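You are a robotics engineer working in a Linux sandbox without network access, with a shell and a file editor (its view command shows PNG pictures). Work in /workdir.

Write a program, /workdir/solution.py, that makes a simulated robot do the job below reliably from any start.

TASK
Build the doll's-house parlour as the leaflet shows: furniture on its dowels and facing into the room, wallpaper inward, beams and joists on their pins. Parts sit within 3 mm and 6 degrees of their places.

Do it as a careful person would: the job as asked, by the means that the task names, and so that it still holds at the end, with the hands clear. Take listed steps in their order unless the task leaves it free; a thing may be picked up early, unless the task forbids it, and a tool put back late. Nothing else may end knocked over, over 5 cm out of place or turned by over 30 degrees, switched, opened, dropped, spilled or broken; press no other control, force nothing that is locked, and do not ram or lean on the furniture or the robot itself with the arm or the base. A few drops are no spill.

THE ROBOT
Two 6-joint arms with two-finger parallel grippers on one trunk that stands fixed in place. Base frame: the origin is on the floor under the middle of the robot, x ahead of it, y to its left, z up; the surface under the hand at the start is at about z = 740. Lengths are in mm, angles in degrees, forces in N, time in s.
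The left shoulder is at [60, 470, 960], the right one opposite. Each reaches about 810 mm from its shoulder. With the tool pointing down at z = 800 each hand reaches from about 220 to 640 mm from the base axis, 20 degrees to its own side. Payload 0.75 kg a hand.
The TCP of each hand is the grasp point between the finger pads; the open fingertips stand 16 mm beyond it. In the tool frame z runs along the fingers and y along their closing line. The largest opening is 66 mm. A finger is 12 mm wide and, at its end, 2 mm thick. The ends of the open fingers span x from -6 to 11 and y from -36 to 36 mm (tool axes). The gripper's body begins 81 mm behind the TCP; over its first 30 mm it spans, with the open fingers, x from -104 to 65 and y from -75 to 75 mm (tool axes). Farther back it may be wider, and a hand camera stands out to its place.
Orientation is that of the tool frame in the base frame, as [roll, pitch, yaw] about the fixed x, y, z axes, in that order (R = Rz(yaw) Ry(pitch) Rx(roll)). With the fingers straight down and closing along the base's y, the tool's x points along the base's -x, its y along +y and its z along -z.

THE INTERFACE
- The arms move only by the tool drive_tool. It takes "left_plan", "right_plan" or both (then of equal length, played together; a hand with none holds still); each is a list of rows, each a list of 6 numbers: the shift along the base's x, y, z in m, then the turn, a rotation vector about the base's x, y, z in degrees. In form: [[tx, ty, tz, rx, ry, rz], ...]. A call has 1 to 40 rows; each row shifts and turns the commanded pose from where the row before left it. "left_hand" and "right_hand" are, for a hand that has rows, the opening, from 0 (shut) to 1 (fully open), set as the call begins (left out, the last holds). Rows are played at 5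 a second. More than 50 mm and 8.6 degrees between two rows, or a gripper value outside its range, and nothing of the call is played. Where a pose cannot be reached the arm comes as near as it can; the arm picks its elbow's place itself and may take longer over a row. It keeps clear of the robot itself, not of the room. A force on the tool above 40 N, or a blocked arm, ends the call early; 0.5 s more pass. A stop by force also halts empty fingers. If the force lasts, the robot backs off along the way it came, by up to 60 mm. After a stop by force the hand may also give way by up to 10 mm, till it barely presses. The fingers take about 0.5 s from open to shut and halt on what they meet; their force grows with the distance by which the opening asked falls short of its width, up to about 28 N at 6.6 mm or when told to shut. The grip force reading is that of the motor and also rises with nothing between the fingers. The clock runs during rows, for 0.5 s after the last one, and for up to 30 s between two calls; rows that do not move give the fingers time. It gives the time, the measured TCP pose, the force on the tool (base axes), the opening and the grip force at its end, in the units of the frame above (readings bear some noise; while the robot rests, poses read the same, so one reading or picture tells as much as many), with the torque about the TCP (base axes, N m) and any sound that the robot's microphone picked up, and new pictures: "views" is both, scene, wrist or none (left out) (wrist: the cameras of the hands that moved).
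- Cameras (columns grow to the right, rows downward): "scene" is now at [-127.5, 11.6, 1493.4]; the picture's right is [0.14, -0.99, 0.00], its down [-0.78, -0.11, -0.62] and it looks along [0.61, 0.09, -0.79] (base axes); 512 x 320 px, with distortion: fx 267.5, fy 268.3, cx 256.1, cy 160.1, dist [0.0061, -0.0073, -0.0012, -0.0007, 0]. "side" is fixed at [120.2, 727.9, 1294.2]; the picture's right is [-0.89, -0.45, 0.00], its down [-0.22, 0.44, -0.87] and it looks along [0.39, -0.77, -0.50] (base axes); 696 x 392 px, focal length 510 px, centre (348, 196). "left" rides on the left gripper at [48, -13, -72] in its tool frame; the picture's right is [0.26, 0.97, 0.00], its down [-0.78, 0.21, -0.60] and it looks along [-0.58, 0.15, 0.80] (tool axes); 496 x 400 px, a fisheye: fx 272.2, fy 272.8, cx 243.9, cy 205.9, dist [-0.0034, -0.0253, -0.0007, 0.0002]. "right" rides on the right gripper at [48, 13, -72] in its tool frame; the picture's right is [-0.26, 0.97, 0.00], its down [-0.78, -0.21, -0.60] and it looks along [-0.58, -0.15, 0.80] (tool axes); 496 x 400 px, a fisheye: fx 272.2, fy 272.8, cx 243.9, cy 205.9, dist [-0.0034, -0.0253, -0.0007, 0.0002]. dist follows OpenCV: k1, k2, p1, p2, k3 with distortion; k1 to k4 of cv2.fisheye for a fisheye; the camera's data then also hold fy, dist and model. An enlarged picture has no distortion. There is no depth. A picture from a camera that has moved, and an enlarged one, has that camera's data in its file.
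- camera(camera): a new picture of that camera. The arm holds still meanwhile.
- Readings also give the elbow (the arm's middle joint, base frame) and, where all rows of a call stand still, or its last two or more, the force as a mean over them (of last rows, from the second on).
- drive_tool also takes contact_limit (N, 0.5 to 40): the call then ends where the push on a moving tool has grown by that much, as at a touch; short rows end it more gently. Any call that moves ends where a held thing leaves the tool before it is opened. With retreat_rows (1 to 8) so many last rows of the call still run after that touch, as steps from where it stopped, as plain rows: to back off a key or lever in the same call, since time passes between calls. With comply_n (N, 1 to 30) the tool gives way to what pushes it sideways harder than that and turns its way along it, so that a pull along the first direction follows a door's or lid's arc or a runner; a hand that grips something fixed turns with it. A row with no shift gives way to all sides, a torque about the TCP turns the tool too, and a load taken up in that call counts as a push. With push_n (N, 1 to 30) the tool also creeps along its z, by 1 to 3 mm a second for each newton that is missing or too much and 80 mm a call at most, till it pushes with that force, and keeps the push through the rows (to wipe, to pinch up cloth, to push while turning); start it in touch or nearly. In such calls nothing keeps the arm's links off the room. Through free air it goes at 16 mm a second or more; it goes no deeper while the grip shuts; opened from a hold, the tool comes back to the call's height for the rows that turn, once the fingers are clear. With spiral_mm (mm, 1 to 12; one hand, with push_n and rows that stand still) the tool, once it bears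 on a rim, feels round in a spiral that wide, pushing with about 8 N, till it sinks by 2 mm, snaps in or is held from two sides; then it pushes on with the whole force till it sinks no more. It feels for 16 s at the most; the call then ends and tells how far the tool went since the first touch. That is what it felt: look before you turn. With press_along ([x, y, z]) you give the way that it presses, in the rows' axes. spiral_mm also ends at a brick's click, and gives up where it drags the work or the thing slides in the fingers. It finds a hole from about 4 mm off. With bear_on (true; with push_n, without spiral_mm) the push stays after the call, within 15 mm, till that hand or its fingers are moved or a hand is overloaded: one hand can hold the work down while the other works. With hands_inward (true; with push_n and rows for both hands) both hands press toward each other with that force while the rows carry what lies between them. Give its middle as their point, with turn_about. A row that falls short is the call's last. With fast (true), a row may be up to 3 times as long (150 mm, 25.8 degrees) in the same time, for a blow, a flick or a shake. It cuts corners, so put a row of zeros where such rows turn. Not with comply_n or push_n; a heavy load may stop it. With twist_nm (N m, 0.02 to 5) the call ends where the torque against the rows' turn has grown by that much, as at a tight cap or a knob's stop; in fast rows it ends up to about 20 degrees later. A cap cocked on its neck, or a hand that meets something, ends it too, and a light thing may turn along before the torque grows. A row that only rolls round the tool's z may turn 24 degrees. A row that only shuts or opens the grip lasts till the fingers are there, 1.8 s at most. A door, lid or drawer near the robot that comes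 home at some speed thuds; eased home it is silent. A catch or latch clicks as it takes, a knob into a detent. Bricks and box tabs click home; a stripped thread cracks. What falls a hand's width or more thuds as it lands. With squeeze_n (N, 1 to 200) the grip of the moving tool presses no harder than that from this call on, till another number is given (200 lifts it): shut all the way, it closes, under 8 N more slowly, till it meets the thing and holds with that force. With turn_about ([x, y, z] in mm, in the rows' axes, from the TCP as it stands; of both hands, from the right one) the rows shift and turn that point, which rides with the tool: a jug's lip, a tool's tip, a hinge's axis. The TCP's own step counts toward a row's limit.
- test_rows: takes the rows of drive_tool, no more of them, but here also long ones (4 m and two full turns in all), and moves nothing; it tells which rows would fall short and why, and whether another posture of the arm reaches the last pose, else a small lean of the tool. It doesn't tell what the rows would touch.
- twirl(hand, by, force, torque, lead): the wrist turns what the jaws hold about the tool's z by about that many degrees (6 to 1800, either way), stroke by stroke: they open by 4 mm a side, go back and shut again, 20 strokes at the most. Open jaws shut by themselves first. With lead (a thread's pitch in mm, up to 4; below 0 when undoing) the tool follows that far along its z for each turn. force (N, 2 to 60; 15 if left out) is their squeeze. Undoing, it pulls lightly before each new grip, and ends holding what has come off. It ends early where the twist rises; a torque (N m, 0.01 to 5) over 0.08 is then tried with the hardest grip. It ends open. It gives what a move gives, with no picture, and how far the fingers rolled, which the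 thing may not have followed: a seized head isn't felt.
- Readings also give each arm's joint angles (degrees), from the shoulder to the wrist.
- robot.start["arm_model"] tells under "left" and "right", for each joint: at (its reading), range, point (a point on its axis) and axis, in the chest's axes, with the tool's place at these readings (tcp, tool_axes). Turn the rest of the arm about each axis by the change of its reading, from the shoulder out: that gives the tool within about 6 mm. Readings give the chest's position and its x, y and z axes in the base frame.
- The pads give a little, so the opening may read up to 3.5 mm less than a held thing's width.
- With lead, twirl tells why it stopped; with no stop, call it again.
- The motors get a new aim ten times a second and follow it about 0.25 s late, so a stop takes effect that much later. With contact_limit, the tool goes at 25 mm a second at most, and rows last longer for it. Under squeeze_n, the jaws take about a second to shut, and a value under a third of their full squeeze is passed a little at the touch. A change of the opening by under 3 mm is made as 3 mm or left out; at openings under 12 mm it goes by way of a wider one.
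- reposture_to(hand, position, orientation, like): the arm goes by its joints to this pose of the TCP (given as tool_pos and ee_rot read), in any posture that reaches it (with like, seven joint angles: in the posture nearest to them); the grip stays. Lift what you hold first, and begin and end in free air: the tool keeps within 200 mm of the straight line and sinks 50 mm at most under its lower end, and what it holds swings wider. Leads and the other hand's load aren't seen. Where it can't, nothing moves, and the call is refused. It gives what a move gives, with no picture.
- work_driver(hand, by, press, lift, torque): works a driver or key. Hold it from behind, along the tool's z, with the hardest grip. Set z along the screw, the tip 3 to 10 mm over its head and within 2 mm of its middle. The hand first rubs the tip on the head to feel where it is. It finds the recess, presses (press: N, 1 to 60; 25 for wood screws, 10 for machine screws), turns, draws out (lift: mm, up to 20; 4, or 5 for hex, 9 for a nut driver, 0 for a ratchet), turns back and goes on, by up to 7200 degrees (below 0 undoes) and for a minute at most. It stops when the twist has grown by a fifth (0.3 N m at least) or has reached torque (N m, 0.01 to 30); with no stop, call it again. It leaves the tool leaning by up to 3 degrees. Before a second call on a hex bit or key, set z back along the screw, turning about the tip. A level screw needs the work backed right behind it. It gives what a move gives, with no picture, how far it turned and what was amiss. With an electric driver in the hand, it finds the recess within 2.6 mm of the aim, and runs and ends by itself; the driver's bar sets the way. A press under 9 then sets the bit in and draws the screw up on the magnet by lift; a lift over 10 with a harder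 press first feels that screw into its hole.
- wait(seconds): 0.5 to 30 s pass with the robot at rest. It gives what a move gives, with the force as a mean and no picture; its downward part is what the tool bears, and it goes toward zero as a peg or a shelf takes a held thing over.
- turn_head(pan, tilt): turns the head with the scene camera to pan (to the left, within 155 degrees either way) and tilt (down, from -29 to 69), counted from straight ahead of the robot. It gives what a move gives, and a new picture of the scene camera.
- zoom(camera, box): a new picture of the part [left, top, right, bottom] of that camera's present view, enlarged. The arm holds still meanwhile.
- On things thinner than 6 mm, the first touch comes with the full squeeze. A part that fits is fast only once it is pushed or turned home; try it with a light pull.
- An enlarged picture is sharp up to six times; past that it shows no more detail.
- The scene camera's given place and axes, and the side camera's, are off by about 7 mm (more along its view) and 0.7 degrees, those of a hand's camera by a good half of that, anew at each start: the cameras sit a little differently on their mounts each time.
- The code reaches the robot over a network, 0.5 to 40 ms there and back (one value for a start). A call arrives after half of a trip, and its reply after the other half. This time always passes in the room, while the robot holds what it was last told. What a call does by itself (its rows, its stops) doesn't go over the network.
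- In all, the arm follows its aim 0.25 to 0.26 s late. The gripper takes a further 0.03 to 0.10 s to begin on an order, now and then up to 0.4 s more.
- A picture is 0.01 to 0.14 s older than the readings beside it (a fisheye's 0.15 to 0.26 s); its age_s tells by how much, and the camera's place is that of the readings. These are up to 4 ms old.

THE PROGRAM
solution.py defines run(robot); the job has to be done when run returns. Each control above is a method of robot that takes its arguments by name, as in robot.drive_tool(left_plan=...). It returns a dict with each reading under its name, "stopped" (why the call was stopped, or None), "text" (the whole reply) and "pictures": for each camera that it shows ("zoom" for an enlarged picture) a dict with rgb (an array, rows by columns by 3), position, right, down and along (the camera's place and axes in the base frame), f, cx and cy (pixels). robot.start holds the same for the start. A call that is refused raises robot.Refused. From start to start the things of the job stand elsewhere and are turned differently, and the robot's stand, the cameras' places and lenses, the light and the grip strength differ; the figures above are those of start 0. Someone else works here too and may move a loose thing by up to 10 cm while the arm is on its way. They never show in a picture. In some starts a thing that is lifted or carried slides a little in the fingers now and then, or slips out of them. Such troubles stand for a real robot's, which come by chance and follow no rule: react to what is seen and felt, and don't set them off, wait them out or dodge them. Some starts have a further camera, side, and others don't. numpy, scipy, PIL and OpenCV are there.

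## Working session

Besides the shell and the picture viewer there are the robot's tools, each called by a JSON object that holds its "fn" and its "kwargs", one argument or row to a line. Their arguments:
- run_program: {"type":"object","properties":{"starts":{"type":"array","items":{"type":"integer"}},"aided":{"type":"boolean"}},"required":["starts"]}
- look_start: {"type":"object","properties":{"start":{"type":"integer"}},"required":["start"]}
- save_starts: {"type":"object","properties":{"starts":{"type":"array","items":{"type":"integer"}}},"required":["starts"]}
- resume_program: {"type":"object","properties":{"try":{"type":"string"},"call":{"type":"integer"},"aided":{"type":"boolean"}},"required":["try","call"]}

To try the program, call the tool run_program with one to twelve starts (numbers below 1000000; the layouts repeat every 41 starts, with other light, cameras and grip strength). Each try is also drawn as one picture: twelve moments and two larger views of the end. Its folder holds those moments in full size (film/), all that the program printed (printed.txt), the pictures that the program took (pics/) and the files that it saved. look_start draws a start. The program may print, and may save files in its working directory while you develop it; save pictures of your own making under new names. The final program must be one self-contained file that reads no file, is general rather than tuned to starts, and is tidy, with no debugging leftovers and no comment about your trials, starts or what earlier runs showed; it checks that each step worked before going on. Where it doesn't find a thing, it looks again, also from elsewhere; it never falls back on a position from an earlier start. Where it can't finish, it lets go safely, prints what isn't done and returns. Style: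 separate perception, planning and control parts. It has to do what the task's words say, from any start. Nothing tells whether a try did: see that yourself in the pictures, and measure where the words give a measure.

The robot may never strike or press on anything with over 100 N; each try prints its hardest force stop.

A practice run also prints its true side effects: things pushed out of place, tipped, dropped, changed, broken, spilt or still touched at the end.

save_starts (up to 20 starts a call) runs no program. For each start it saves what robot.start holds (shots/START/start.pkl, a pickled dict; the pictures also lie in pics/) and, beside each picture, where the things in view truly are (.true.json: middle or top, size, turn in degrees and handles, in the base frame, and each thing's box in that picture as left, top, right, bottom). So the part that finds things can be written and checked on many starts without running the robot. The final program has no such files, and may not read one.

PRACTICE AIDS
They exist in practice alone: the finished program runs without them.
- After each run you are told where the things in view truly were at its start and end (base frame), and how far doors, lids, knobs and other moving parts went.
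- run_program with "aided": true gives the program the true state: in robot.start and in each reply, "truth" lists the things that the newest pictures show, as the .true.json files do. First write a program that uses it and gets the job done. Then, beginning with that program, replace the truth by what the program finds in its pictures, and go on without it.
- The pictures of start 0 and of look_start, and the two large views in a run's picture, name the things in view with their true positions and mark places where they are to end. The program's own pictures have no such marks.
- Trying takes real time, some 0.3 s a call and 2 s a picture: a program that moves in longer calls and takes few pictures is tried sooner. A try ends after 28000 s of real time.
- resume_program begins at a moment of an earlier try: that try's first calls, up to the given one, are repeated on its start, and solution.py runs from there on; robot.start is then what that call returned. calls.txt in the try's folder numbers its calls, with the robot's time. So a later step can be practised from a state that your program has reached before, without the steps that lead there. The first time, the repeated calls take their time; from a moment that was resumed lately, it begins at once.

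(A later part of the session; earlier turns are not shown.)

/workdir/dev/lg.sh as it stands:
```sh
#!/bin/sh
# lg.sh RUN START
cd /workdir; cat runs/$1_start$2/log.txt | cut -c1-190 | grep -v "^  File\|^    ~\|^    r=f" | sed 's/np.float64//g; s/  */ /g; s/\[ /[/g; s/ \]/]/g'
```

{"fn": "run_program", "kwargs": {
  "starts": [136,143,146,150,147,151,132,130,138,145,125,131],
  "aided": true
}}

```text
start 136: the program ran to its end; ended at 1394 s after 775 calls; force stops 0; side effects: none; picture: runs/043_start136/film.png
truly, at the start (base frame, mm): model fireplace middle [375.0, -42.0, 776.0], turned -26.0 degrees; model dresser middle [401.0, -212.0, 789.0], turned -147.0 degrees; model longcase clock middle [418.0, -332.0, 792.0], turned -90.0 degrees; round model table middle [347.0, -133.0, 766.0], turned 42.0 degrees; model armchair middle [413.0, -398.0, 762.0], turned -3.0 degrees; slotted corner post middle [365.0, 370.0, 819.0], turned -90.0 degrees; slotted corner post middle [365.0, 318.0, 819.0], turned -90.0 degrees; slotted corner post middle [365.0, 266.0, 819.0], turned -90.0 degrees; slotted corner post middle [365.0, 214.0, 819.0], turned -90.0 degrees; long wall panel middle [606.0, 292.0, 804.0], turned -90.0 degrees; window wall panel middle [537.0, 292.0, 804.0], turned -90.0 degrees; door wall panel middle [463.0, 292.0, 804.0], turned -90.0 degrees; long ceiling beam middle [612.0, -255.0, 767.0], turned -90.0 degrees; pale ceiling joist middle [516.0, -256.0, 762.0], turned -90.0 degrees; long ceiling beam middle [564.0, -255.0, 767.0], turned -90.0 degrees; pale ceiling joist middle [473.0, -255.0, 762.0], turned -90.0 degrees
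truly, at the end (base frame, mm): model fireplace middle [561.0, 20.0, 794.0], turned -90.0 degrees; model dresser middle [561.0, 82.0, 807.0], turned -90.0 degrees; model longcase clock middle [562.0, -42.0, 810.0], turned -90.0 degrees; round model table middle [491.0, 53.0, 784.0], turned 23.0 degrees; model armchair middle [495.0, -21.0, 790.0], turned -125.0 degrees; slotted corner post middle [574.0, -79.0, 823.0], turned -90.0 degrees; slotted corner post middle [444.0, 121.0, 823.0], turned -90.0 degrees; slotted corner post middle [444.0, -79.0, 823.0], turned 90.0 degrees; slotted corner post middle [575.0, 121.0, 823.0], turned 90.0 degrees; long wall panel middle [573.0, 21.0, 822.0], turned -90.0 degrees; window wall panel middle [509.0, 121.0, 822.0], turned 0.0 degrees; door wall panel middle [508.0, -79.0, 822.0], turned 180.0 degrees; long ceiling beam middle [444.0, 21.0, 887.0], turned -90.0 degrees; pale ceiling joist middle [510.0, 57.0, 892.0], turned 0.0 degrees; long ceiling beam middle [574.0, 21.0, 887.0], turned -90.0 degrees; pale ceiling joist middle [510.0, -15.0, 892.0], turned 180.0 degrees
At the long wall: the long wall has been moved
[] c775 cpu 286 wall 2248

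start 143: the program ran to its end; ended at 1469 s after 809 calls; force stops 0; side effects: none; picture: runs/043_start143/film.png
truly, at the start (base frame, mm): model fireplace middle [345.0, -1.0, 776.0], turned 170.0 degrees; model dresser middle [423.0, -214.0, 789.0], turned -144.0 degrees; model longcase clock middle [418.0, -332.0, 792.0], turned -90.0 degrees; round model table middle [355.0, -165.0, 766.0], turned 170.0 degrees; model armchair middle [364.0, -405.0, 766.0], turned 16.0 degrees; slotted corner post middle [365.0, 370.0, 819.0], turned -90.0 degrees; slotted corner post middle [365.0, 318.0, 819.0], turned -90.0 degrees; slotted corner post middle [365.0, 266.0, 819.0], turned -90.0 degrees; slotted corner post middle [365.0, 214.0, 819.0], turned -90.0 degrees; long wall panel middle [606.0, 292.0, 804.0], turned -90.0 degrees; window wall panel middle [537.0, 292.0, 804.0], turned -90.0 degrees; door wall panel middle [463.0, 292.0, 804.0], turned -90.0 degrees; long ceiling beam middle [612.0, -255.0, 767.0], turned -90.0 degrees; pale ceiling joist middle [516.0, -256.0, 762.0], turned -90.0 degrees; long ceiling beam middle [564.0, -255.0, 767.0], turned -90.0 degrees; pale ceiling joist middle [473.0, -255.0, 762.0], turned -90.0 degrees
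truly, at the end (base frame, mm): model fireplace middle [561.0, 20.0, 794.0], turned -90.0 degrees; model dresser middle [561.0, 81.0, 807.0], turned -91.0 degrees; model longcase clock middle [562.0, -43.0, 810.0], turned -90.0 degrees; round model table middle [491.0, 52.0, 784.0], turned -79.0 degrees; model armchair middle [495.0, -22.0, 790.0], turned -124.0 degrees; slotted corner post middle [574.0, -80.0, 823.0], turned -90.0 degrees; slotted corner post middle [444.0, 120.0, 823.0], turned -90.0 degrees; slotted corner post middle [444.0, -80.0, 823.0], turned 90.0 degrees; slotted corner post middle [574.0, 120.0, 823.0], turned 90.0 degrees; long wall panel middle [573.0, 19.0, 822.0], turned -90.0 degrees; window wall panel middle [508.0, 120.0, 822.0], turned 0.0 degrees; door wall panel middle [509.0, -80.0, 822.0], turned 180.0 degrees; long ceiling beam middle [444.0, 20.0, 887.0], turned -90.0 degrees; pale ceiling joist middle [509.0, 56.0, 892.0], turned 0.0 degrees; long ceiling beam middle [574.0, 20.0, 887.0], turned -90.0 degrees; pale ceiling joist middle [510.0, -16.0, 892.0], turned -180.0 degrees
At the long wall: the long wall has been moved
At the joist: the joist has shifted in the fingers
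[] c809 cpu 270 wall 2326

start 146: the program ran to its end; ended at 1405 s after 815 calls; force stops 0; side effects: none; picture: runs/043_start146/film.png
truly, at the start (base frame, mm): model fireplace middle [355.0, -51.0, 776.0], turned 0.0 degrees; model dresser middle [444.0, -277.0, 789.0], turned 86.0 degrees; model longcase clock middle [418.0, -332.0, 792.0], turned -90.0 degrees; round model table middle [348.0, -144.0, 766.0], turned -113.0 degrees; model armchair middle [419.0, -428.0, 762.0], turned -9.0 degrees; slotted corner post middle [365.0, 370.0, 819.0], turned -90.0 degrees; slotted corner post middle [365.0, 318.0, 819.0], turned -90.0 degrees; slotted corner post middle [365.0, 266.0, 819.0], turned -90.0 degrees; slotted corner post middle [365.0, 214.0, 819.0], turned -90.0 degrees; long wall panel middle [606.0, 292.0, 804.0], turned -90.0 degrees; window wall panel middle [537.0, 292.0, 804.0], turned -90.0 degrees; door wall panel middle [463.0, 292.0, 804.0], turned -90.0 degrees; long ceiling beam middle [612.0, -255.0, 767.0], turned -90.0 degrees; pale ceiling joist middle [516.0, -256.0, 762.0], turned -90.0 degrees; long ceiling beam middle [564.0, -255.0, 767.0], turned -90.0 degrees; pale ceiling joist middle [473.0, -255.0, 762.0], turned -90.0 degrees
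truly, at the end (base frame, mm): model fireplace middle [561.0, 21.0, 794.0], turned -90.0 degrees; model dresser middle [561.0, 81.0, 807.0], turned -90.0 degrees; model longcase clock middle [562.0, -42.0, 810.0], turned -90.0 degrees; round model table middle [491.0, 52.0, 784.0], turned -24.0 degrees; model armchair middle [495.0, -21.0, 790.0], turned -125.0 degrees; slotted corner post middle [444.0, 120.0, 823.0], turned -90.0 degrees; slotted corner post middle [444.0, -80.0, 823.0], turned 90.0 degrees; slotted corner post middle [574.0, -79.0, 823.0], turned 90.0 degrees; slotted corner post middle [574.0, 121.0, 823.0], turned 90.0 degrees; long wall panel middle [573.0, 20.0, 822.0], turned -90.0 degrees; window wall panel middle [508.0, 120.0, 822.0], turned 0.0 degrees; door wall panel middle [508.0, -79.0, 822.0], turned -180.0 degrees; long ceiling beam middle [444.0, 20.0, 887.0], turned -90.0 degrees; pale ceiling joist middle [509.0, 56.0, 892.0], turned 0.0 degrees; long ceiling beam middle [574.0, 21.0, 887.0], turned -90.0 degrees; pale ceiling joist middle [509.0, -15.0, 892.0], turned -180.0 degrees
While sliding the mat: the mat does not come to its place
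[] c815 cpu 238 wall 2278

start 150: the program ran to its end; ended at 1497 s after 854 calls; force stops 0; side effects: none; picture: runs/043_start150/film.png
truly, at the start (base frame, mm): model fireplace middle [331.0, -14.0, 776.0], turned 10.0 degrees; model dresser middle [406.0, -379.0, 789.0], turned 28.0 degrees; model longcase clock middle [418.0, -332.0, 792.0], turned -90.0 degrees; round model table middle [347.0, -85.0, 766.0], turned 156.0 degrees; model armchair middle [337.0, -404.0, 767.0], turned 52.0 degrees; slotted corner post middle [365.0, 370.0, 819.0], turned -90.0 degrees; slotted corner post middle [365.0, 318.0, 819.0], turned -90.0 degrees; slotted corner post middle [365.0, 266.0, 819.0], turned -90.0 degrees; slotted corner post middle [365.0, 214.0, 819.0], turned -90.0 degrees; long wall panel middle [606.0, 292.0, 804.0], turned -90.0 degrees; window wall panel middle [537.0, 292.0, 804.0], turned -90.0 degrees; door wall panel middle [463.0, 292.0, 804.0], turned -90.0 degrees; long ceiling beam middle [612.0, -255.0, 767.0], turned -90.0 degrees; pale ceiling joist middle [516.0, -256.0, 762.0], turned -90.0 degrees; long ceiling beam middle [564.0, -255.0, 767.0], turned -90.0 degrees; pale ceiling joist middle [473.0, -255.0, 762.0], turned -90.0 degrees
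truly, at the end (base frame, mm): model fireplace middle [561.0, 21.0, 794.0], turned -90.0 degrees; model dresser middle [561.0, 83.0, 807.0], turned -90.0 degrees; model longcase clock middle [562.0, -41.0, 810.0], turned -87.0 degrees; round model table middle [491.0, 53.0, 784.0], turned -132.0 degrees; model armchair middle [495.0, -21.0, 790.0], turned -125.0 degrees; slotted corner post middle [575.0, -79.0, 823.0], turned -90.0 degrees; slotted corner post middle [444.0, 121.0, 823.0], turned -90.0 degrees; slotted corner post middle [444.0, -79.0, 823.0], turned 91.0 degrees; slotted corner post middle [574.0, 122.0, 823.0], turned 90.0 degrees; long wall panel middle [573.0, 21.0, 822.0], turned -90.0 degrees; window wall panel middle [508.0, 121.0, 822.0], turned 0.0 degrees; door wall panel middle [509.0, -78.0, 822.0], turned 180.0 degrees; long ceiling beam middle [444.0, 21.0, 887.0], turned -90.0 degrees; pale ceiling joist middle [510.0, -15.0, 892.0], turned 180.0 degrees; long ceiling beam middle [574.0, 21.0, 887.0], turned -90.0 degrees; pale ceiling joist middle [509.0, 57.0, 892.0], turned 0.0 degrees
  s = (x.conj() * x).real
solution.py:525: RuntimeWarning: invalid value encountered in sin
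  local = np.concatenate([xy / angle * np.sin(angle), np.cos(angle)], -1)
solution.py:525: RuntimeWarning: invalid value encountered in cos
  local = np.concatenate([xy / angle * np.sin(angle), np.cos(angle)], -1)
[] c854 cpu 273 wall 2446

start 147: the program ran to its end; ended at 1566 s after 904 calls; force stops 0; side effects: none; picture: runs/043_start147/film.png
truly, at the start (base frame, mm): model fireplace middle [346.0, -299.0, 776.0], turned 102.0 degrees; model dresser middle [361.0, -440.0, 789.0], turned 173.0 degrees; model longcase clock middle [418.0, -432.0, 792.0], turned -90.0 degrees; round model table middle [334.0, -216.0, 766.0], turned -37.0 degrees; model armchair middle [408.0, -326.0, 772.0], turned -171.0 degrees; slotted corner post middle [365.0, 270.0, 819.0], turned -90.0 degrees; slotted corner post middle [365.0, 218.0, 819.0], turned -90.0 degrees; slotted corner post middle [365.0, 166.0, 819.0], turned -90.0 degrees; slotted corner post middle [365.0, 114.0, 819.0], turned -90.0 degrees; long wall panel middle [606.0, 192.0, 804.0], turned -90.0 degrees; window wall panel middle [537.0, 192.0, 804.0], turned -90.0 degrees; door wall panel middle [463.0, 192.0, 804.0], turned -90.0 degrees; long ceiling beam middle [612.0, -355.0, 767.0], turned -90.0 degrees; pale ceiling joist middle [516.0, -356.0, 762.0], turned -90.0 degrees; long ceiling beam middle [564.0, -355.0, 767.0], turned -90.0 degrees; pale ceiling joist middle [473.0, -355.0, 762.0], turned -90.0 degrees
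truly, at the end (base frame, mm): model fireplace middle [560.0, -81.0, 794.0], turned -90.0 degrees; model dresser middle [560.0, -20.0, 807.0], turned -90.0 degrees; model longcase clock middle [562.0, -144.0, 810.0], turned -90.0 degrees; round model table middle [490.0, -48.0, 784.0], turned 73.0 degrees; model armchair middle [494.0, -123.0, 790.0], turned -125.0 degrees; slotted corner post middle [443.0, 19.0, 823.0], turned -90.0 degrees; slotted corner post middle [443.0, -181.0, 823.0], turned -90.0 degrees; slotted corner post middle [573.0, -181.0, 823.0], turned -90.0 degrees; slotted corner post middle [574.0, 19.0, 823.0], turned 180.0 degrees; long wall panel middle [573.0, -81.0, 822.0], turned -90.0 degrees; window wall panel middle [508.0, 19.0, 822.0], turned 0.0 degrees; door wall panel middle [508.0, -181.0, 822.0], turned -180.0 degrees; long ceiling beam middle [443.0, -81.0, 887.0], turned -90.0 degrees; pale ceiling joist middle [508.0, -45.0, 892.0], turned 180.0 degrees; long ceiling beam middle [573.0, -81.0, 887.0], turned -90.0 degrees; pale ceiling joist middle [508.0, -117.0, 892.0], turned -180.0 degrees
At the long wall: the long wall has shifted in the fingers
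At the long wall: the long wall has shifted in the fingers
[] c904 cpu 288 wall 2529

start 151: the program ran to its end; ended at 1325 s after 756 calls; force stops 0; side effects: none; picture: runs/043_start151/film.png
truly, at the start (base frame, mm): model fireplace middle [330.0, -169.0, 776.0], turned 173.0 degrees; model dresser middle [480.0, -475.0, 789.0], turned 151.0 degrees; model longcase clock middle [418.0, -432.0, 792.0], turned -90.0 degrees; round model table middle [362.0, -257.0, 766.0], turned 71.0 degrees; model armchair middle [361.0, -505.0, 762.0], turned -77.0 degrees; slotted corner post middle [365.0, 270.0, 819.0], turned -90.0 degrees; slotted corner post middle [365.0, 218.0, 819.0], turned -90.0 degrees; slotted corner post middle [365.0, 166.0, 819.0], turned -90.0 degrees; slotted corner post middle [365.0, 114.0, 819.0], turned -90.0 degrees; long wall panel middle [606.0, 192.0, 804.0], turned -90.0 degrees; window wall panel middle [537.0, 192.0, 804.0], turned -90.0 degrees; door wall panel middle [463.0, 192.0, 804.0], turned -90.0 degrees; long ceiling beam middle [612.0, -355.0, 767.0], turned -90.0 degrees; pale ceiling joist middle [516.0, -356.0, 762.0], turned -90.0 degrees; long ceiling beam middle [567.0, -322.0, 767.0], turned -93.0 degrees; pale ceiling joist middle [473.0, -355.0, 762.0], turned -90.0 degrees
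truly, at the end (base frame, mm): model fireplace middle [561.0, -81.0, 794.0], turned -90.0 degrees; model dresser middle [561.0, -20.0, 807.0], turned -89.0 degrees; model longcase clock middle [562.0, -144.0, 810.0], turned -91.0 degrees; round model table middle [491.0, -49.0, 784.0], turned 57.0 degrees; model armchair middle [495.0, -123.0, 790.0], turned -125.0 degrees; slotted corner post middle [444.0, 19.0, 823.0], turned -90.0 degrees; slotted corner post middle [444.0, -181.0, 823.0], turned -90.0 degrees; slotted corner post middle [574.0, -181.0, 823.0], turned -90.0 degrees; slotted corner post middle [575.0, 19.0, 823.0], turned 180.0 degrees; long wall panel middle [573.0, -82.0, 822.0], turned -90.0 degrees; window wall panel middle [509.0, 19.0, 822.0], turned 0.0 degrees; door wall panel middle [508.0, -181.0, 822.0], turned 180.0 degrees; long ceiling beam middle [444.0, -81.0, 887.0], turned -90.0 degrees; pale ceiling joist middle [510.0, -45.0, 892.0], turned 0.0 degrees; long ceiling beam middle [574.0, -81.0, 887.0], turned -90.0 degrees; pale ceiling joist middle [509.0, -117.0, 892.0], turned -180.0 degrees
At the door wall: the door wall lies otherwise than was thought
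[] c756 cpu 260 wall 2246

start 132: the program ran to its end; ended at 1642 s after 922 calls; force stops 0; side effects: none; picture: runs/043_start132/film.png
truly, at the start (base frame, mm): model fireplace middle [447.0, -24.0, 776.0], turned 117.0 degrees; model dresser middle [566.0, -363.0, 789.0], turned 154.0 degrees; model longcase clock middle [518.0, -332.0, 792.0], turned -90.0 degrees; round model table middle [461.0, -95.0, 766.0], turned -173.0 degrees; model armchair middle [551.0, -412.0, 762.0], turned 169.0 degrees; slotted corner post middle [465.0, 370.0, 819.0], turned -90.0 degrees; slotted corner post middle [465.0, 318.0, 819.0], turned -90.0 degrees; slotted corner post middle [465.0, 266.0, 819.0], turned -90.0 degrees; slotted corner post middle [465.0, 214.0, 819.0], turned -90.0 degrees; long wall panel middle [706.0, 292.0, 804.0], turned -90.0 degrees; window wall panel middle [637.0, 292.0, 804.0], turned -90.0 degrees; door wall panel middle [563.0, 292.0, 804.0], turned -90.0 degrees; long ceiling beam middle [712.0, -255.0, 767.0], turned -90.0 degrees; pale ceiling joist middle [616.0, -256.0, 762.0], turned -90.0 degrees; long ceiling beam middle [664.0, -255.0, 767.0], turned -90.0 degrees; pale ceiling joist middle [573.0, -255.0, 762.0], turned -90.0 degrees
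truly, at the end (base frame, mm): model fireplace middle [661.0, 21.0, 794.0], turned -90.0 degrees; model dresser middle [661.0, 81.0, 807.0], turned -91.0 degrees; model longcase clock middle [663.0, -42.0, 810.0], turned -89.0 degrees; round model table middle [591.0, 52.0, 784.0], turned -149.0 degrees; model armchair middle [596.0, -21.0, 790.0], turned -124.0 degrees; slotted corner post middle [544.0, -80.0, 823.0], turned -90.0 degrees; slotted corner post middle [544.0, 121.0, 823.0], turned 90.0 degrees; slotted corner post middle [675.0, -79.0, 823.0], turned 90.0 degrees; slotted corner post middle [675.0, 121.0, 823.0], turned 90.0 degrees; long wall panel middle [674.0, 21.0, 822.0], turned -90.0 degrees; window wall panel middle [609.0, 121.0, 822.0], turned 0.0 degrees; door wall panel middle [609.0, -79.0, 822.0], turned -180.0 degrees; long ceiling beam middle [675.0, 21.0, 887.0], turned -90.0 degrees; pale ceiling joist middle [610.0, 56.0, 892.0], turned 0.0 degrees; long ceiling beam middle [545.0, 21.0, 887.0], turned -90.0 degrees; pale ceiling joist middle [610.0, -15.0, 892.0], turned 180.0 degrees
At the armchair: the armchair is not where it was
At the door wall: the door wall has shifted in the fingers
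[] c922 cpu 268 wall 2557

start 130: the program ran to its end; ended at 1326 s after 761 calls; force stops 0; side effects: none; picture: runs/043_start130/film.png
truly, at the start (base frame, mm): model fireplace middle [436.0, -138.0, 776.0], turned -27.0 degrees; model dresser middle [477.0, -465.0, 779.0], turned 113.0 degrees; model longcase clock middle [518.0, -382.0, 792.0], turned -90.0 degrees; round model table middle [442.0, -33.0, 766.0], turned 109.0 degrees; model armchair middle [622.0, -420.0, 772.0], turned -112.0 degrees; slotted corner post middle [465.0, 320.0, 819.0], turned -90.0 degrees; slotted corner post middle [465.0, 268.0, 819.0], turned -90.0 degrees; slotted corner post middle [465.0, 216.0, 819.0], turned -90.0 degrees; slotted corner post middle [465.0, 164.0, 819.0], turned -90.0 degrees; long wall panel middle [706.0, 242.0, 804.0], turned -90.0 degrees; window wall panel middle [637.0, 242.0, 804.0], turned -90.0 degrees; door wall panel middle [563.0, 242.0, 804.0], turned -90.0 degrees; long ceiling beam middle [712.0, -305.0, 767.0], turned -90.0 degrees; pale ceiling joist middle [616.0, -306.0, 762.0], turned -90.0 degrees; long ceiling beam middle [664.0, -305.0, 767.0], turned -90.0 degrees; pale ceiling joist middle [573.0, -305.0, 762.0], turned -90.0 degrees
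truly, at the end (base frame, mm): model fireplace middle [660.0, -30.0, 794.0], turned -90.0 degrees; model dresser middle [661.0, 31.0, 807.0], turned -90.0 degrees; model longcase clock middle [662.0, -93.0, 810.0], turned -91.0 degrees; round model table middle [591.0, 2.0, 784.0], turned 148.0 degrees; model armchair middle [595.0, -72.0, 790.0], turned -124.0 degrees; slotted corner post middle [673.0, 70.0, 823.0], turned 0.0 degrees; slotted corner post middle [543.0, 70.0, 823.0], turned -90.0 degrees; slotted corner post middle [544.0, -130.0, 823.0], turned -180.0 degrees; slotted corner post middle [674.0, -130.0, 823.0], turned -90.0 degrees; long wall panel middle [672.0, -30.0, 822.0], turned -90.0 degrees; window wall panel middle [608.0, 71.0, 822.0], turned 0.0 degrees; door wall panel middle [608.0, -130.0, 822.0], turned -180.0 degrees; long ceiling beam middle [544.0, -30.0, 887.0], turned -90.0 degrees; pale ceiling joist middle [609.0, -66.0, 892.0], turned 180.0 degrees; long ceiling beam middle [674.0, -30.0, 887.0], turned -90.0 degrees; pale ceiling joist middle [609.0, 6.0, 892.0], turned 180.0 degrees
[] c761 cpu 235 wall 2189

start 138: the program ran to its end; ended at 1406 s after 841 calls; force stops 0; side effects: none; picture: runs/043_start138/film.png
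truly, at the start (base frame, mm): model fireplace middle [433.0, -143.0, 776.0], turned 121.0 degrees; model dresser middle [482.0, -313.0, 789.0], turned -132.0 degrees; model longcase clock middle [468.0, -432.0, 792.0], turned -90.0 degrees; round model table middle [388.0, -217.0, 766.0], turned -85.0 degrees; model armchair middle [384.0, -389.0, 772.0], turned -76.0 degrees; slotted corner post middle [415.0, 270.0, 819.0], turned -90.0 degrees; slotted corner post middle [415.0, 218.0, 819.0], turned -90.0 degrees; slotted corner post middle [415.0, 166.0, 819.0], turned -90.0 degrees; slotted corner post middle [415.0, 114.0, 819.0], turned -90.0 degrees; long wall panel middle [656.0, 192.0, 804.0], turned -90.0 degrees; window wall panel middle [587.0, 192.0, 804.0], turned -90.0 degrees; door wall panel middle [513.0, 192.0, 804.0], turned -90.0 degrees; long ceiling beam middle [662.0, -355.0, 767.0], turned -90.0 degrees; pale ceiling joist middle [566.0, -356.0, 762.0], turned -90.0 degrees; long ceiling beam middle [614.0, -355.0, 767.0], turned -90.0 degrees; pale ceiling joist middle [523.0, -355.0, 762.0], turned -90.0 degrees
truly, at the end (base frame, mm): model fireplace middle [610.0, -81.0, 794.0], turned -90.0 degrees; model dresser middle [610.0, -19.0, 807.0], turned -90.0 degrees; model longcase clock middle [612.0, -143.0, 810.0], turned -90.0 degrees; round model table middle [540.0, -49.0, 784.0], turned -169.0 degrees; model armchair middle [545.0, -122.0, 790.0], turned -125.0 degrees; slotted corner post middle [493.0, 19.0, 823.0], turned -90.0 degrees; slotted corner post middle [494.0, -181.0, 823.0], turned -180.0 degrees; slotted corner post middle [624.0, -181.0, 823.0], turned -90.0 degrees; slotted corner post middle [623.0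, 19.0, 823.0], turned -180.0 degrees; long wall panel middle [623.0, -81.0, 822.0], turned -90.0 degrees; window wall panel middle [558.0, 19.0, 822.0], turned 0.0 degrees; door wall panel middle [558.0, -181.0, 822.0], turned 180.0 degrees; long ceiling beam middle [624.0, -81.0, 887.0], turned -90.0 degrees; pale ceiling joist middle [559.0, -45.0, 892.0], turned 0.0 degrees; long ceiling beam middle [494.0, -81.0, 887.0], turned -90.0 degrees; pale ceiling joist middle [559.0, -117.0, 892.0], turned -180.0 degrees
At the window wall: the window wall has shifted in the fingers
At the door wall: the door wall has shifted in the fingers
While sliding the mat: the mat does not come to its place
[] c841 cpu 247 wall 2458

start 145: the program ran to its end; ended at 1334 s after 795 calls; force stops 0; side effects: none; picture: runs/043_start145/film.png
truly, at the start (base frame, mm): model fireplace middle [385.0, -114.0, 776.0], turned -63.0 degrees; model dresser middle [468.0, -355.0, 789.0], turned -90.0 degrees; model longcase clock middle [468.0, -432.0, 792.0], turned -90.0 degrees; round model table middle [382.0, -260.0, 766.0], turned 140.0 degrees; model armchair middle [414.0, -479.0, 772.0], turned -59.0 degrees; slotted corner post middle [415.0, 270.0, 819.0], turned -90.0 degrees; slotted corner post middle [415.0, 218.0, 819.0], turned -90.0 degrees; slotted corner post middle [415.0, 166.0, 819.0], turned -90.0 degrees; slotted corner post middle [415.0, 114.0, 819.0], turned -90.0 degrees; long wall panel middle [656.0, 192.0, 804.0], turned -90.0 degrees; window wall panel middle [587.0, 192.0, 804.0], turned -90.0 degrees; door wall panel middle [513.0, 192.0, 804.0], turned -90.0 degrees; long ceiling beam middle [662.0, -355.0, 767.0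], turned -90.0 degrees; pale ceiling joist middle [566.0, -356.0, 762.0], turned -90.0 degrees; long ceiling beam middle [614.0, -355.0, 767.0], turned -90.0 degrees; pale ceiling joist middle [523.0, -355.0, 762.0], turned -90.0 degrees
truly, at the end (base frame, mm): model fireplace middle [611.0, -80.0, 794.0], turned -90.0 degrees; model dresser middle [611.0, -19.0, 807.0], turned -89.0 degrees; model longcase clock middle [612.0, -143.0, 810.0], turned -90.0 degrees; round model table middle [541.0, -48.0, 784.0], turned 65.0 degrees; model armchair middle [546.0, -122.0, 790.0], turned -125.0 degrees; slotted corner post middle [494.0, 19.0, 823.0], turned -89.0 degrees; slotted corner post middle [494.0, -181.0, 823.0], turned -90.0 degrees; slotted corner post middle [625.0, -180.0, 823.0], turned -90.0 degrees; slotted corner post middle [624.0, 20.0, 823.0], turned -180.0 degrees; long wall panel middle [623.0, -80.0, 822.0], turned -90.0 degrees; window wall panel middle [558.0, 20.0, 822.0], turned 0.0 degrees; door wall panel middle [559.0, -181.0, 822.0], turned -180.0 degrees; long ceiling beam middle [624.0, -80.0, 887.0], turned -90.0 degrees; pale ceiling joist middle [560.0, -44.0, 892.0], turned 0.0 degrees; long ceiling beam middle [494.0, -81.0, 887.0], turned -90.0 degrees; pale ceiling joist middle [560.0, -116.0, 892.0], turned -180.0 degrees
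At the window wall: the window wall has shifted in the fingers
While sliding the mat: the mat does not come to its place
[] c795 cpu 239 wall 2336

start 125: the program ran to its end; ended at 1452 s after 842 calls; force stops 0; side effects: none; picture: runs/043_start125/film.png
truly, at the start (base frame, mm): model fireplace middle [585.0, -152.0, 776.0], turned -24.0 degrees; model dresser middle [304.0, -490.0, 749.0], turned -179.0 degrees; model longcase clock middle [368.0, -382.0, 792.0], turned -90.0 degrees; round model table middle [339.0, -206.0, 766.0], turned 51.0 degrees; model armchair middle [396.0, -453.0, 762.0], turned 161.0 degrees; slotted corner post middle [315.0, 320.0, 819.0], turned -90.0 degrees; slotted corner post middle [315.0, 268.0, 819.0], turned -90.0 degrees; slotted corner post middle [315.0, 216.0, 819.0], turned -90.0 degrees; slotted corner post middle [315.0, 164.0, 819.0], turned -90.0 degrees; long wall panel middle [556.0, 242.0, 804.0], turned -90.0 degrees; window wall panel middle [487.0, 242.0, 804.0], turned -90.0 degrees; door wall panel middle [413.0, 242.0, 804.0], turned -90.0 degrees; long ceiling beam middle [562.0, -305.0, 767.0], turned -90.0 degrees; pale ceiling joist middle [466.0, -306.0, 762.0], turned -90.0 degrees; long ceiling beam middle [514.0, -305.0, 767.0], turned -90.0 degrees; pale ceiling joist middle [423.0, -305.0, 762.0], turned -90.0 degrees
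truly, at the end (base frame, mm): model fireplace middle [512.0, -30.0, 794.0], turned -90.0 degrees; model dresser middle [512.0, 31.0, 807.0], turned -89.0 degrees; model longcase clock middle [513.0, -93.0, 810.0], turned -91.0 degrees; round model table middle [443.0, 3.0, 784.0], turned 35.0 degrees; model armchair middle [446.0, -71.0, 790.0], turned -125.0 degrees; slotted corner post middle [395.0, -129.0, 823.0], turned -90.0 degrees; slotted corner post middle [395.0, 71.0, 823.0], turned 0.0 degrees; slotted corner post middle [525.0, -130.0, 823.0], turned -90.0 degrees; slotted corner post middle [526.0, 71.0, 823.0], turned 90.0 degrees; long wall panel middle [525.0, -29.0, 822.0], turned -90.0 degrees; window wall panel middle [460.0, 71.0, 822.0], turned 0.0 degrees; door wall panel middle [460.0, -130.0, 822.0], turned 180.0 degrees; long ceiling beam middle [395.0, -30.0, 887.0], turned -90.0 degrees; pale ceiling joist middle [460.0, 7.0, 893.0], turned -180.0 degrees; long ceiling beam middle [525.0, -29.0, 888.0], turned -90.0 degrees; pale ceiling joist middle [460.0, -65.0, 893.0], turned -180.0 degrees
At the clock: the clock is not where it was
At the table: the table is not where it was
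At the post: stopped in row 9 (left hand): the held thing left the tool; the commanded pose is now the measured one
[] c842 cpu 295 wall 2282

start 131: the program ran to its end; ended at 1006 s after 592 calls; force stops 0; side effects: none; picture: runs/043_start131/film.png
truly, at the start (base frame, mm): model fireplace middle [309.0, -52.0, 776.0], turned -136.0 degrees; model dresser middle [304.0, -440.0, 763.0], turned -88.0 degrees; model longcase clock middle [368.0, -332.0, 792.0], turned -90.0 degrees; round model table middle [283.0, -196.0, 766.0], turned 46.0 degrees; model armchair middle [369.0, -410.0, 762.0], turned 131.0 degrees; slotted corner post middle [315.0, 370.0, 819.0], turned -90.0 degrees; slotted corner post middle [315.0, 318.0, 819.0], turned -90.0 degrees; slotted corner post middle [315.0, 266.0, 819.0], turned -90.0 degrees; slotted corner post middle [315.0, 214.0, 819.0], turned -90.0 degrees; long wall panel middle [556.0, 292.0, 804.0], turned -90.0 degrees; window wall panel middle [487.0, 292.0, 804.0], turned -90.0 degrees; door wall panel middle [413.0, 292.0, 804.0], turned -90.0 degrees; long ceiling beam middle [562.0, -255.0, 767.0], turned -90.0 degrees; pale ceiling joist middle [466.0, -256.0, 762.0], turned -90.0 degrees; long ceiling beam middle [514.0, -255.0, 767.0], turned -90.0 degrees; pale ceiling joist middle [424.0, -255.0, 762.0], turned -90.0 degrees
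truly, at the end (base frame, mm): model fireplace middle [511.0, 20.0, 794.0], turned -90.0 degrees; model dresser middle [512.0, 81.0, 807.0], turned -90.0 degrees; model longcase clock middle [512.0, -43.0, 810.0], turned -94.0 degrees; round model table middle [441.0, 52.0, 784.0], turned -22.0 degrees; model armchair middle [445.0, -21.0, 790.0], turned -125.0 degrees; slotted corner post middle [394.0, 121.0, 823.0], turned -91.0 degrees; slotted corner post middle [394.0, -79.0, 823.0], turned 89.0 degrees; slotted corner post middle [524.0, -79.0, 823.0], turned 89.0 degrees; slotted corner post middle [524.0, 120.0, 823.0], turned 91.0 degrees; long wall panel middle [523.0, 20.0, 822.0], turned -90.0 degrees; window wall panel middle [459.0, 120.0, 822.0], turned 0.0 degrees; door wall panel middle [386.0, 228.0, 769.0], turned -121.0 degrees; long ceiling beam middle [562.0, -255.0, 767.0], turned -90.0 degrees; pale ceiling joist middle [466.0, -256.0, 762.0], turned -90.0 degrees; long ceiling beam middle [514.0, -255.0, 767.0], turned -90.0 degrees; pale ceiling joist middle [424.0, -255.0, 762.0], turned -90.0 degrees
At the dresser: the dresser lies otherwise than was thought
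At the door wall: stopped in row 10 (left hand): the held thing left the tool; the commanded pose is now the measured one
At the door wall: no way to bring a door wall to its place
At the door wall: no way to bring a door wall to its place
At the door wall: no way to bring a door wall to its place
At the door wall: no way to bring a door wall to its place
At the door wall: no way to bring a door wall to its place
At the door wall: no way to bring a door wall to its place
At the door wall: no way to bring a door wall to its place
At the door wall: no way to bring a door wall to its place
At the door wall: no way to bring a door wall to its place
['door wall', 'beam', 'beam', 'joist', 'joist'] c592 cpu 220 wall 1578
```

```bash
cd /workdir; dev/lg.sh 043 131 | sed -n '/PART door wall/,$p' | grep -v "look " | head -50; ls runs/043_start131/pics | tail -60 | tr '\n' ' '; dev/lg.sh 043 131 | grep "clock"
```

```text
PART door wall c533 cpu 180 wall 1430
 plan door wall 6.8 ['l w4 at[-40 0 76] tilt61 az-90', 'r w4 at[0 0 99] tilt30 az-0'] 6.6s
 route l 11 rows clear [40 40 40 40 40 40 40 34 15 7 7] 0.1s
 travel l err [1.11 -0.28 0.48 -0.15 0.03 -0.22] q [-15. 29. 118. 66. 72. 30.] t 949 c536
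 fit#142 door wall free d [2.1 0.7 0.3 0.5 -2.1 0.4] ('sh 0.71 b679', [75, 177]) at [-44.2 272.2 -0.1] lean 3.4 yaw -90.0 ERR [0.4 0.4 -0.4] tilt 3/3 yaw -90/-90
 glide l by [-2.6 -19. -8.8] err [0.7 1.5 -0.7 -0.1 -0. 0.] F [2. 1. -1.] op 17.9
 fit#143 door wall free d [0.2 -4. 0.3 1.1 -0.4 -0.4] ('sh 0.75 b329', [119]) at [-43.9 268.2 0.2] lean 4.0 yaw -90.4 ERR [0.2 -4.7 -0.2] tilt 4/3 yaw -90/-90
 rec6 door wall BAD 
 glide l by [-0.5 -19.8 -5.] err [-1.3 1.1 1. -0.3 0.1 0.3] F [1. 0. -1.] op 17.9
 fit#144 door wall free d [0. -0.5 -0.1 -0.2 -0.1 0.1] ('sh 0.75 b315', [117]) at [-43.9 267.7 0.1] lean 4.0 yaw -90.3 ERR [0.2 -5. -0.3] tilt 4/3 yaw -90/-90
 rec7 door wall BAD 
 glide l by [1.2 -1.5 -1.] err [-0.4 0.1 0.7 -0. 0. 0.] F [-1. -0. -0.] op 17.9
 fit#145 door wall free d [-0.2 -0.2 -0.1 -0.1 0. 0.] ('sh 0.76 b311', [119]) at [-44. 267.5 -0.] lean 4.0 yaw -90.2 ERR [0.1 -5.1 -0.4] tilt 4/3 yaw -90/-90
 rec8 door wall BAD 
 open l 0 -> 2.9 grip 33.4 F [-0. 0. 0.]
 open l 0 -> 2.9 grip 32.6 F [-1. 0. -1.]
 closed left 4.0 2.9 c542
 glide l by [-0.1 3.4 30.] err [-0.4 -1.1 -1.3 0.3 0.2 -0.2] F [0. 0. -1.] op 2.9
 fit#146 door wall held d [0.6 4.9 0.5 -0.8 -0.4 0.1] ('sh 0.83 b774', [74, 194]) at [-45. 274.9 28.3] lean 4.0 yaw -90.4 ERR [0. -0.2 -0.] tilt 4/4 yaw -90/-90
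 SLIDE door wall tool axes [-3.09 -0.05 -5.06 0.28 0.75 0.26] down [-0.85 0.06 0.52] c544
 plan door wall 6.4 ['l w4 at[-34 0 76] tilt59 az-88', 'r w4 at[0 0 99] tilt30 az-0'] 4.3s
 route l 26 rows clear [39 40 40 40 40 40 40 40 40 40 37 40 40] 1.2s
 TEXT ['stopped in row 10 (left hand): the held thing left the tool; the commanded pose is now the measured one']
PRINT At the door wall: stopped in row 10 (left hand): the held thing left the tool; the commanded pose is now the measured one
REVIEW c545
 KIT True moved [0.01 -0.02 0.] at [-0.14 0.11 -0.02] F 0 0 c546
 open l 10.0 -> 9.9 grip 0.1 F [1. -1. 0.]
 route l 6 rows clear [40 40 40 40 40 40] 0.0s
 fit#147 door wall free d [-1.5 0.4 -0.1 0.4 -1. 1.] ('sh 0.32 b9', [36]) at [-50.1 266. -0.1] lean 1.1 yaw 91.0 ERR [23.2 57.8 34.7] tilt 1/84 yaw 91/-121
 fit#148 door wall free d [1.2 2.4 -0.1 -1.2 -4.1 -1.3] ('sh 0.48 b99', [54]) at [16.8 268.2 -0.1] lean 4.2 yaw 88.7 ERR [87.2 61.5 34.6] tilt 4/84 yaw 89/-121
 fit#149 door wall free d [-0.6 0.6 0.2 0.4 2.5 -1.7] ('sh 0.42 b5', [30]) at [88.5 272.9 0.2] lean 2.5 yaw 88.3 ERR [165. 64.6 35.] tilt 3/84 yaw 88/-121
 fit#150 door wall free d [-0.5 -0.7 3.6 -3.1 -2.7 -1.5] ('sh 0.71 b194', [113]) at [-27.5 180.4 14.2] lean 84.7 yaw 58.3 ERR [0.6 0.1 0.4] tilt 85/84 yaw 58/-121
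 SEARCH door wall (array([-73.4, 207.9, 19.4]), 'lean 85 yaw 58') c556
PART door wall c556 cpu 199 wall 1521
 plan door wall None 1.9s
PRINT At the door wall: no way to bring a door wall to its place
REVIEW c556
 KIT True moved [0.01 0.03 -0.] at [-0.13 0.15 -0.02] F 0 0 c557
PART door wall c560 cpu 202 wall 1529
 plan door wall None 1.7s
PRINT At the door wall: no way to bring a door wall to its place
REVIEW c560
 KIT True moved [0.01 0.01 0.] at [-0.12 0.16 -0.02] F 0 0 c561
PART door wall c564 cpu 204 wall 1535
 plan door wall None 2.3s
PRINT At the door wall: no way to bring a door wall to its place
REVIEW c564
 KIT True moved [0. -0.01 -0.] at [-0.12 0.15 -0.02] F 0 0 c565
PART door wall c568 cpu 206 wall 1541
 plan door wall None 1.9s
612_zoom.json 612_zoom.png 613_zoom.json 613_zoom.png 614_zoom.json 614_zoom.png 615_zoom.json 615_zoom.png 616_zoom.json 616_zoom.png 617_zoom.json 617_zoom.png 618_zoom.json 618_zoom.png 619_zoom.json 619_zoom.png 620_zoom.json 620_zoom.png 621_zoom.json 621_zoom.png 622_zoom.json 622_zoom.png 623_zoom.json 623_zoom.png 625_zoom.json 625_zoom.png 626_zoom.json 626_zoom.png 627_zoom.json 627_zoom.png 628_zoom.json 628_zoom.png 629_zoom.json 629_zoom.png 630_zoom.json 630_zoom.png 631_zoom.json 631_zoom.png 632_zoom.json 632_zoom.png 633_zoom.json 633_zoom.png 634_zoom.json 634_zoom.png 635_zoom.json 635_zoom.png 636_zoom.json 636_zoom.png 637_zoom.json 637_zoom.png 638_zoom.json 638_zoom.png 639_zoom.json 639_zoom.png 640_zoom.json 640_zoom.png 641_zoom.json 641_zoom.png 642_zoom.json 642_zoom.png  fit#14 clock free d [0.5 -0.6 0. -0.2 -0.1 -3.2] ('sh 0.88 b295', [105]) at [-92.3 -352.1 0.] lean 0.2 yaw -89.3 ERR [-0.4 0. 0.5] tilt 0/0 yaw -89/-90
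 SEARCH clock (array([-92.4, -352. , 42.5]), 'lean 0 yaw -89') c12
PART clock c128 cpu 67 wall 442
 plan clock 0.9 ['r w11 at[0 0 36] tilt30 az91'] 2.2s
 fit#43 clock free d [0.3 -0.2 -0.3 0. -0. -0.8] ('sh 0.78 b346', [61, 98]) at [-92. -352.4 -0.2] lean 0.2 yaw -90.1 ERR [-0.2 0.1 0.2] tilt 0/0 yaw -90/-90
 fit#44 clock free d [0.1 0.4 0.1 0.4 0.1 -0.3] ('sh 0.71 b128', [73]) at [-91.9 -352. -0.1] lean 0.2 yaw -90.4 ERR [-0. 0.1 0.3] tilt 0/0 yaw -90/-90
 fit#45 clock free d [0. 0.1 0. 0. -0. 0.5] ('sh 0.68 b119', [76]) at [-91.9 -351.9 -0.1] lean 0.2 yaw -89.9 ERR [-0. 0.2 0.4] tilt 0/0 yaw -90/-90
 fit#46 clock held d [0.2 -0.8 -0.2 -0.8 -0.6 -0.4] ('sh 0.85 b254', [51, 54]) at [-93.1 -354.4 32.4] lean 0.8 yaw -90.3 ERR [0.1 0.2 -0.2] tilt 1/1 yaw -90/-90
 plan clock -0.6 ['r w11 at[0 1 37] tilt30 az90'] 0.2s
 fit clock [53. -63. 18.] c138
 fit#47 clock held d [0.7 0.6 1.1 0.4 -0.2 -0.1] ('sh 0.78 b157', [41, 45]) at [54.8 -67.4 38.5] lean 0.3 yaw -90.2 ERR [-0.1 -0.2 -0.1] tilt 0/0 yaw -90/-90
 fit#48 clock held d [0.2 -0.1 -0.2 -0. -0.1 0.1] ('sh 0.78 b157', [39, 48]) at [53.6 -62.2 38.1] lean 0.2 yaw -89.7 ERR [0.4 -1. -0.5] tilt 0/0 yaw -90/-90
 fit#49 clock held d [-0.4 -0.2 -0.1 -0.1 0.3 -0.4] ('sh 0.78 b256', [41, 47, 51]) at [53.5 -61.9 38.6] lean 0.1 yaw -90.2 ERR [0.4 -0.7 -1.] tilt 0/0 yaw -90/-90
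 fit#50 clock held d [-0.4 -0.4 -0.5 -0.2 0.1 0.1] ('sh 0.74 b222', [41, 46, 48]) at [52.7 -62.3 28.6] lean 0.1 yaw -89.8 ERR [0.5 0.1 -1.] tilt 0/0 yaw -90/-89
 ENGAGE clock True [-0.81 -0.97 0.3 -0.17 0.24 -0.17] e0 c150
 fit#51 clock held d [0.1 0.2 0.2 0.2 0.1 0.2] ('sh 0.76 b246', [39, 48, 47]) at [53. -62.6 18.6] lean 0.3 yaw -89.4 ERR [0.9 -0.5 -0.9] tilt 0/0 yaw -89/-89
 LOWER clock True [0.05 0.43 0.62 0.3 -0.01 0.63] c154
 fit#52 clock free d [0.1 0.2 -0.6 -0.1 0. -1.3] ('sh 0.78 b457', [57, 84, 75]) at [53.1 -62.8 17.4] lean 0.1 yaw -91.3 ERR [0. -0.4 -0.2] tilt 0/0 yaw -91/-91
 FITTED clock [0.12 0.17 -0.63] lean 0.1 t 285 c158
```

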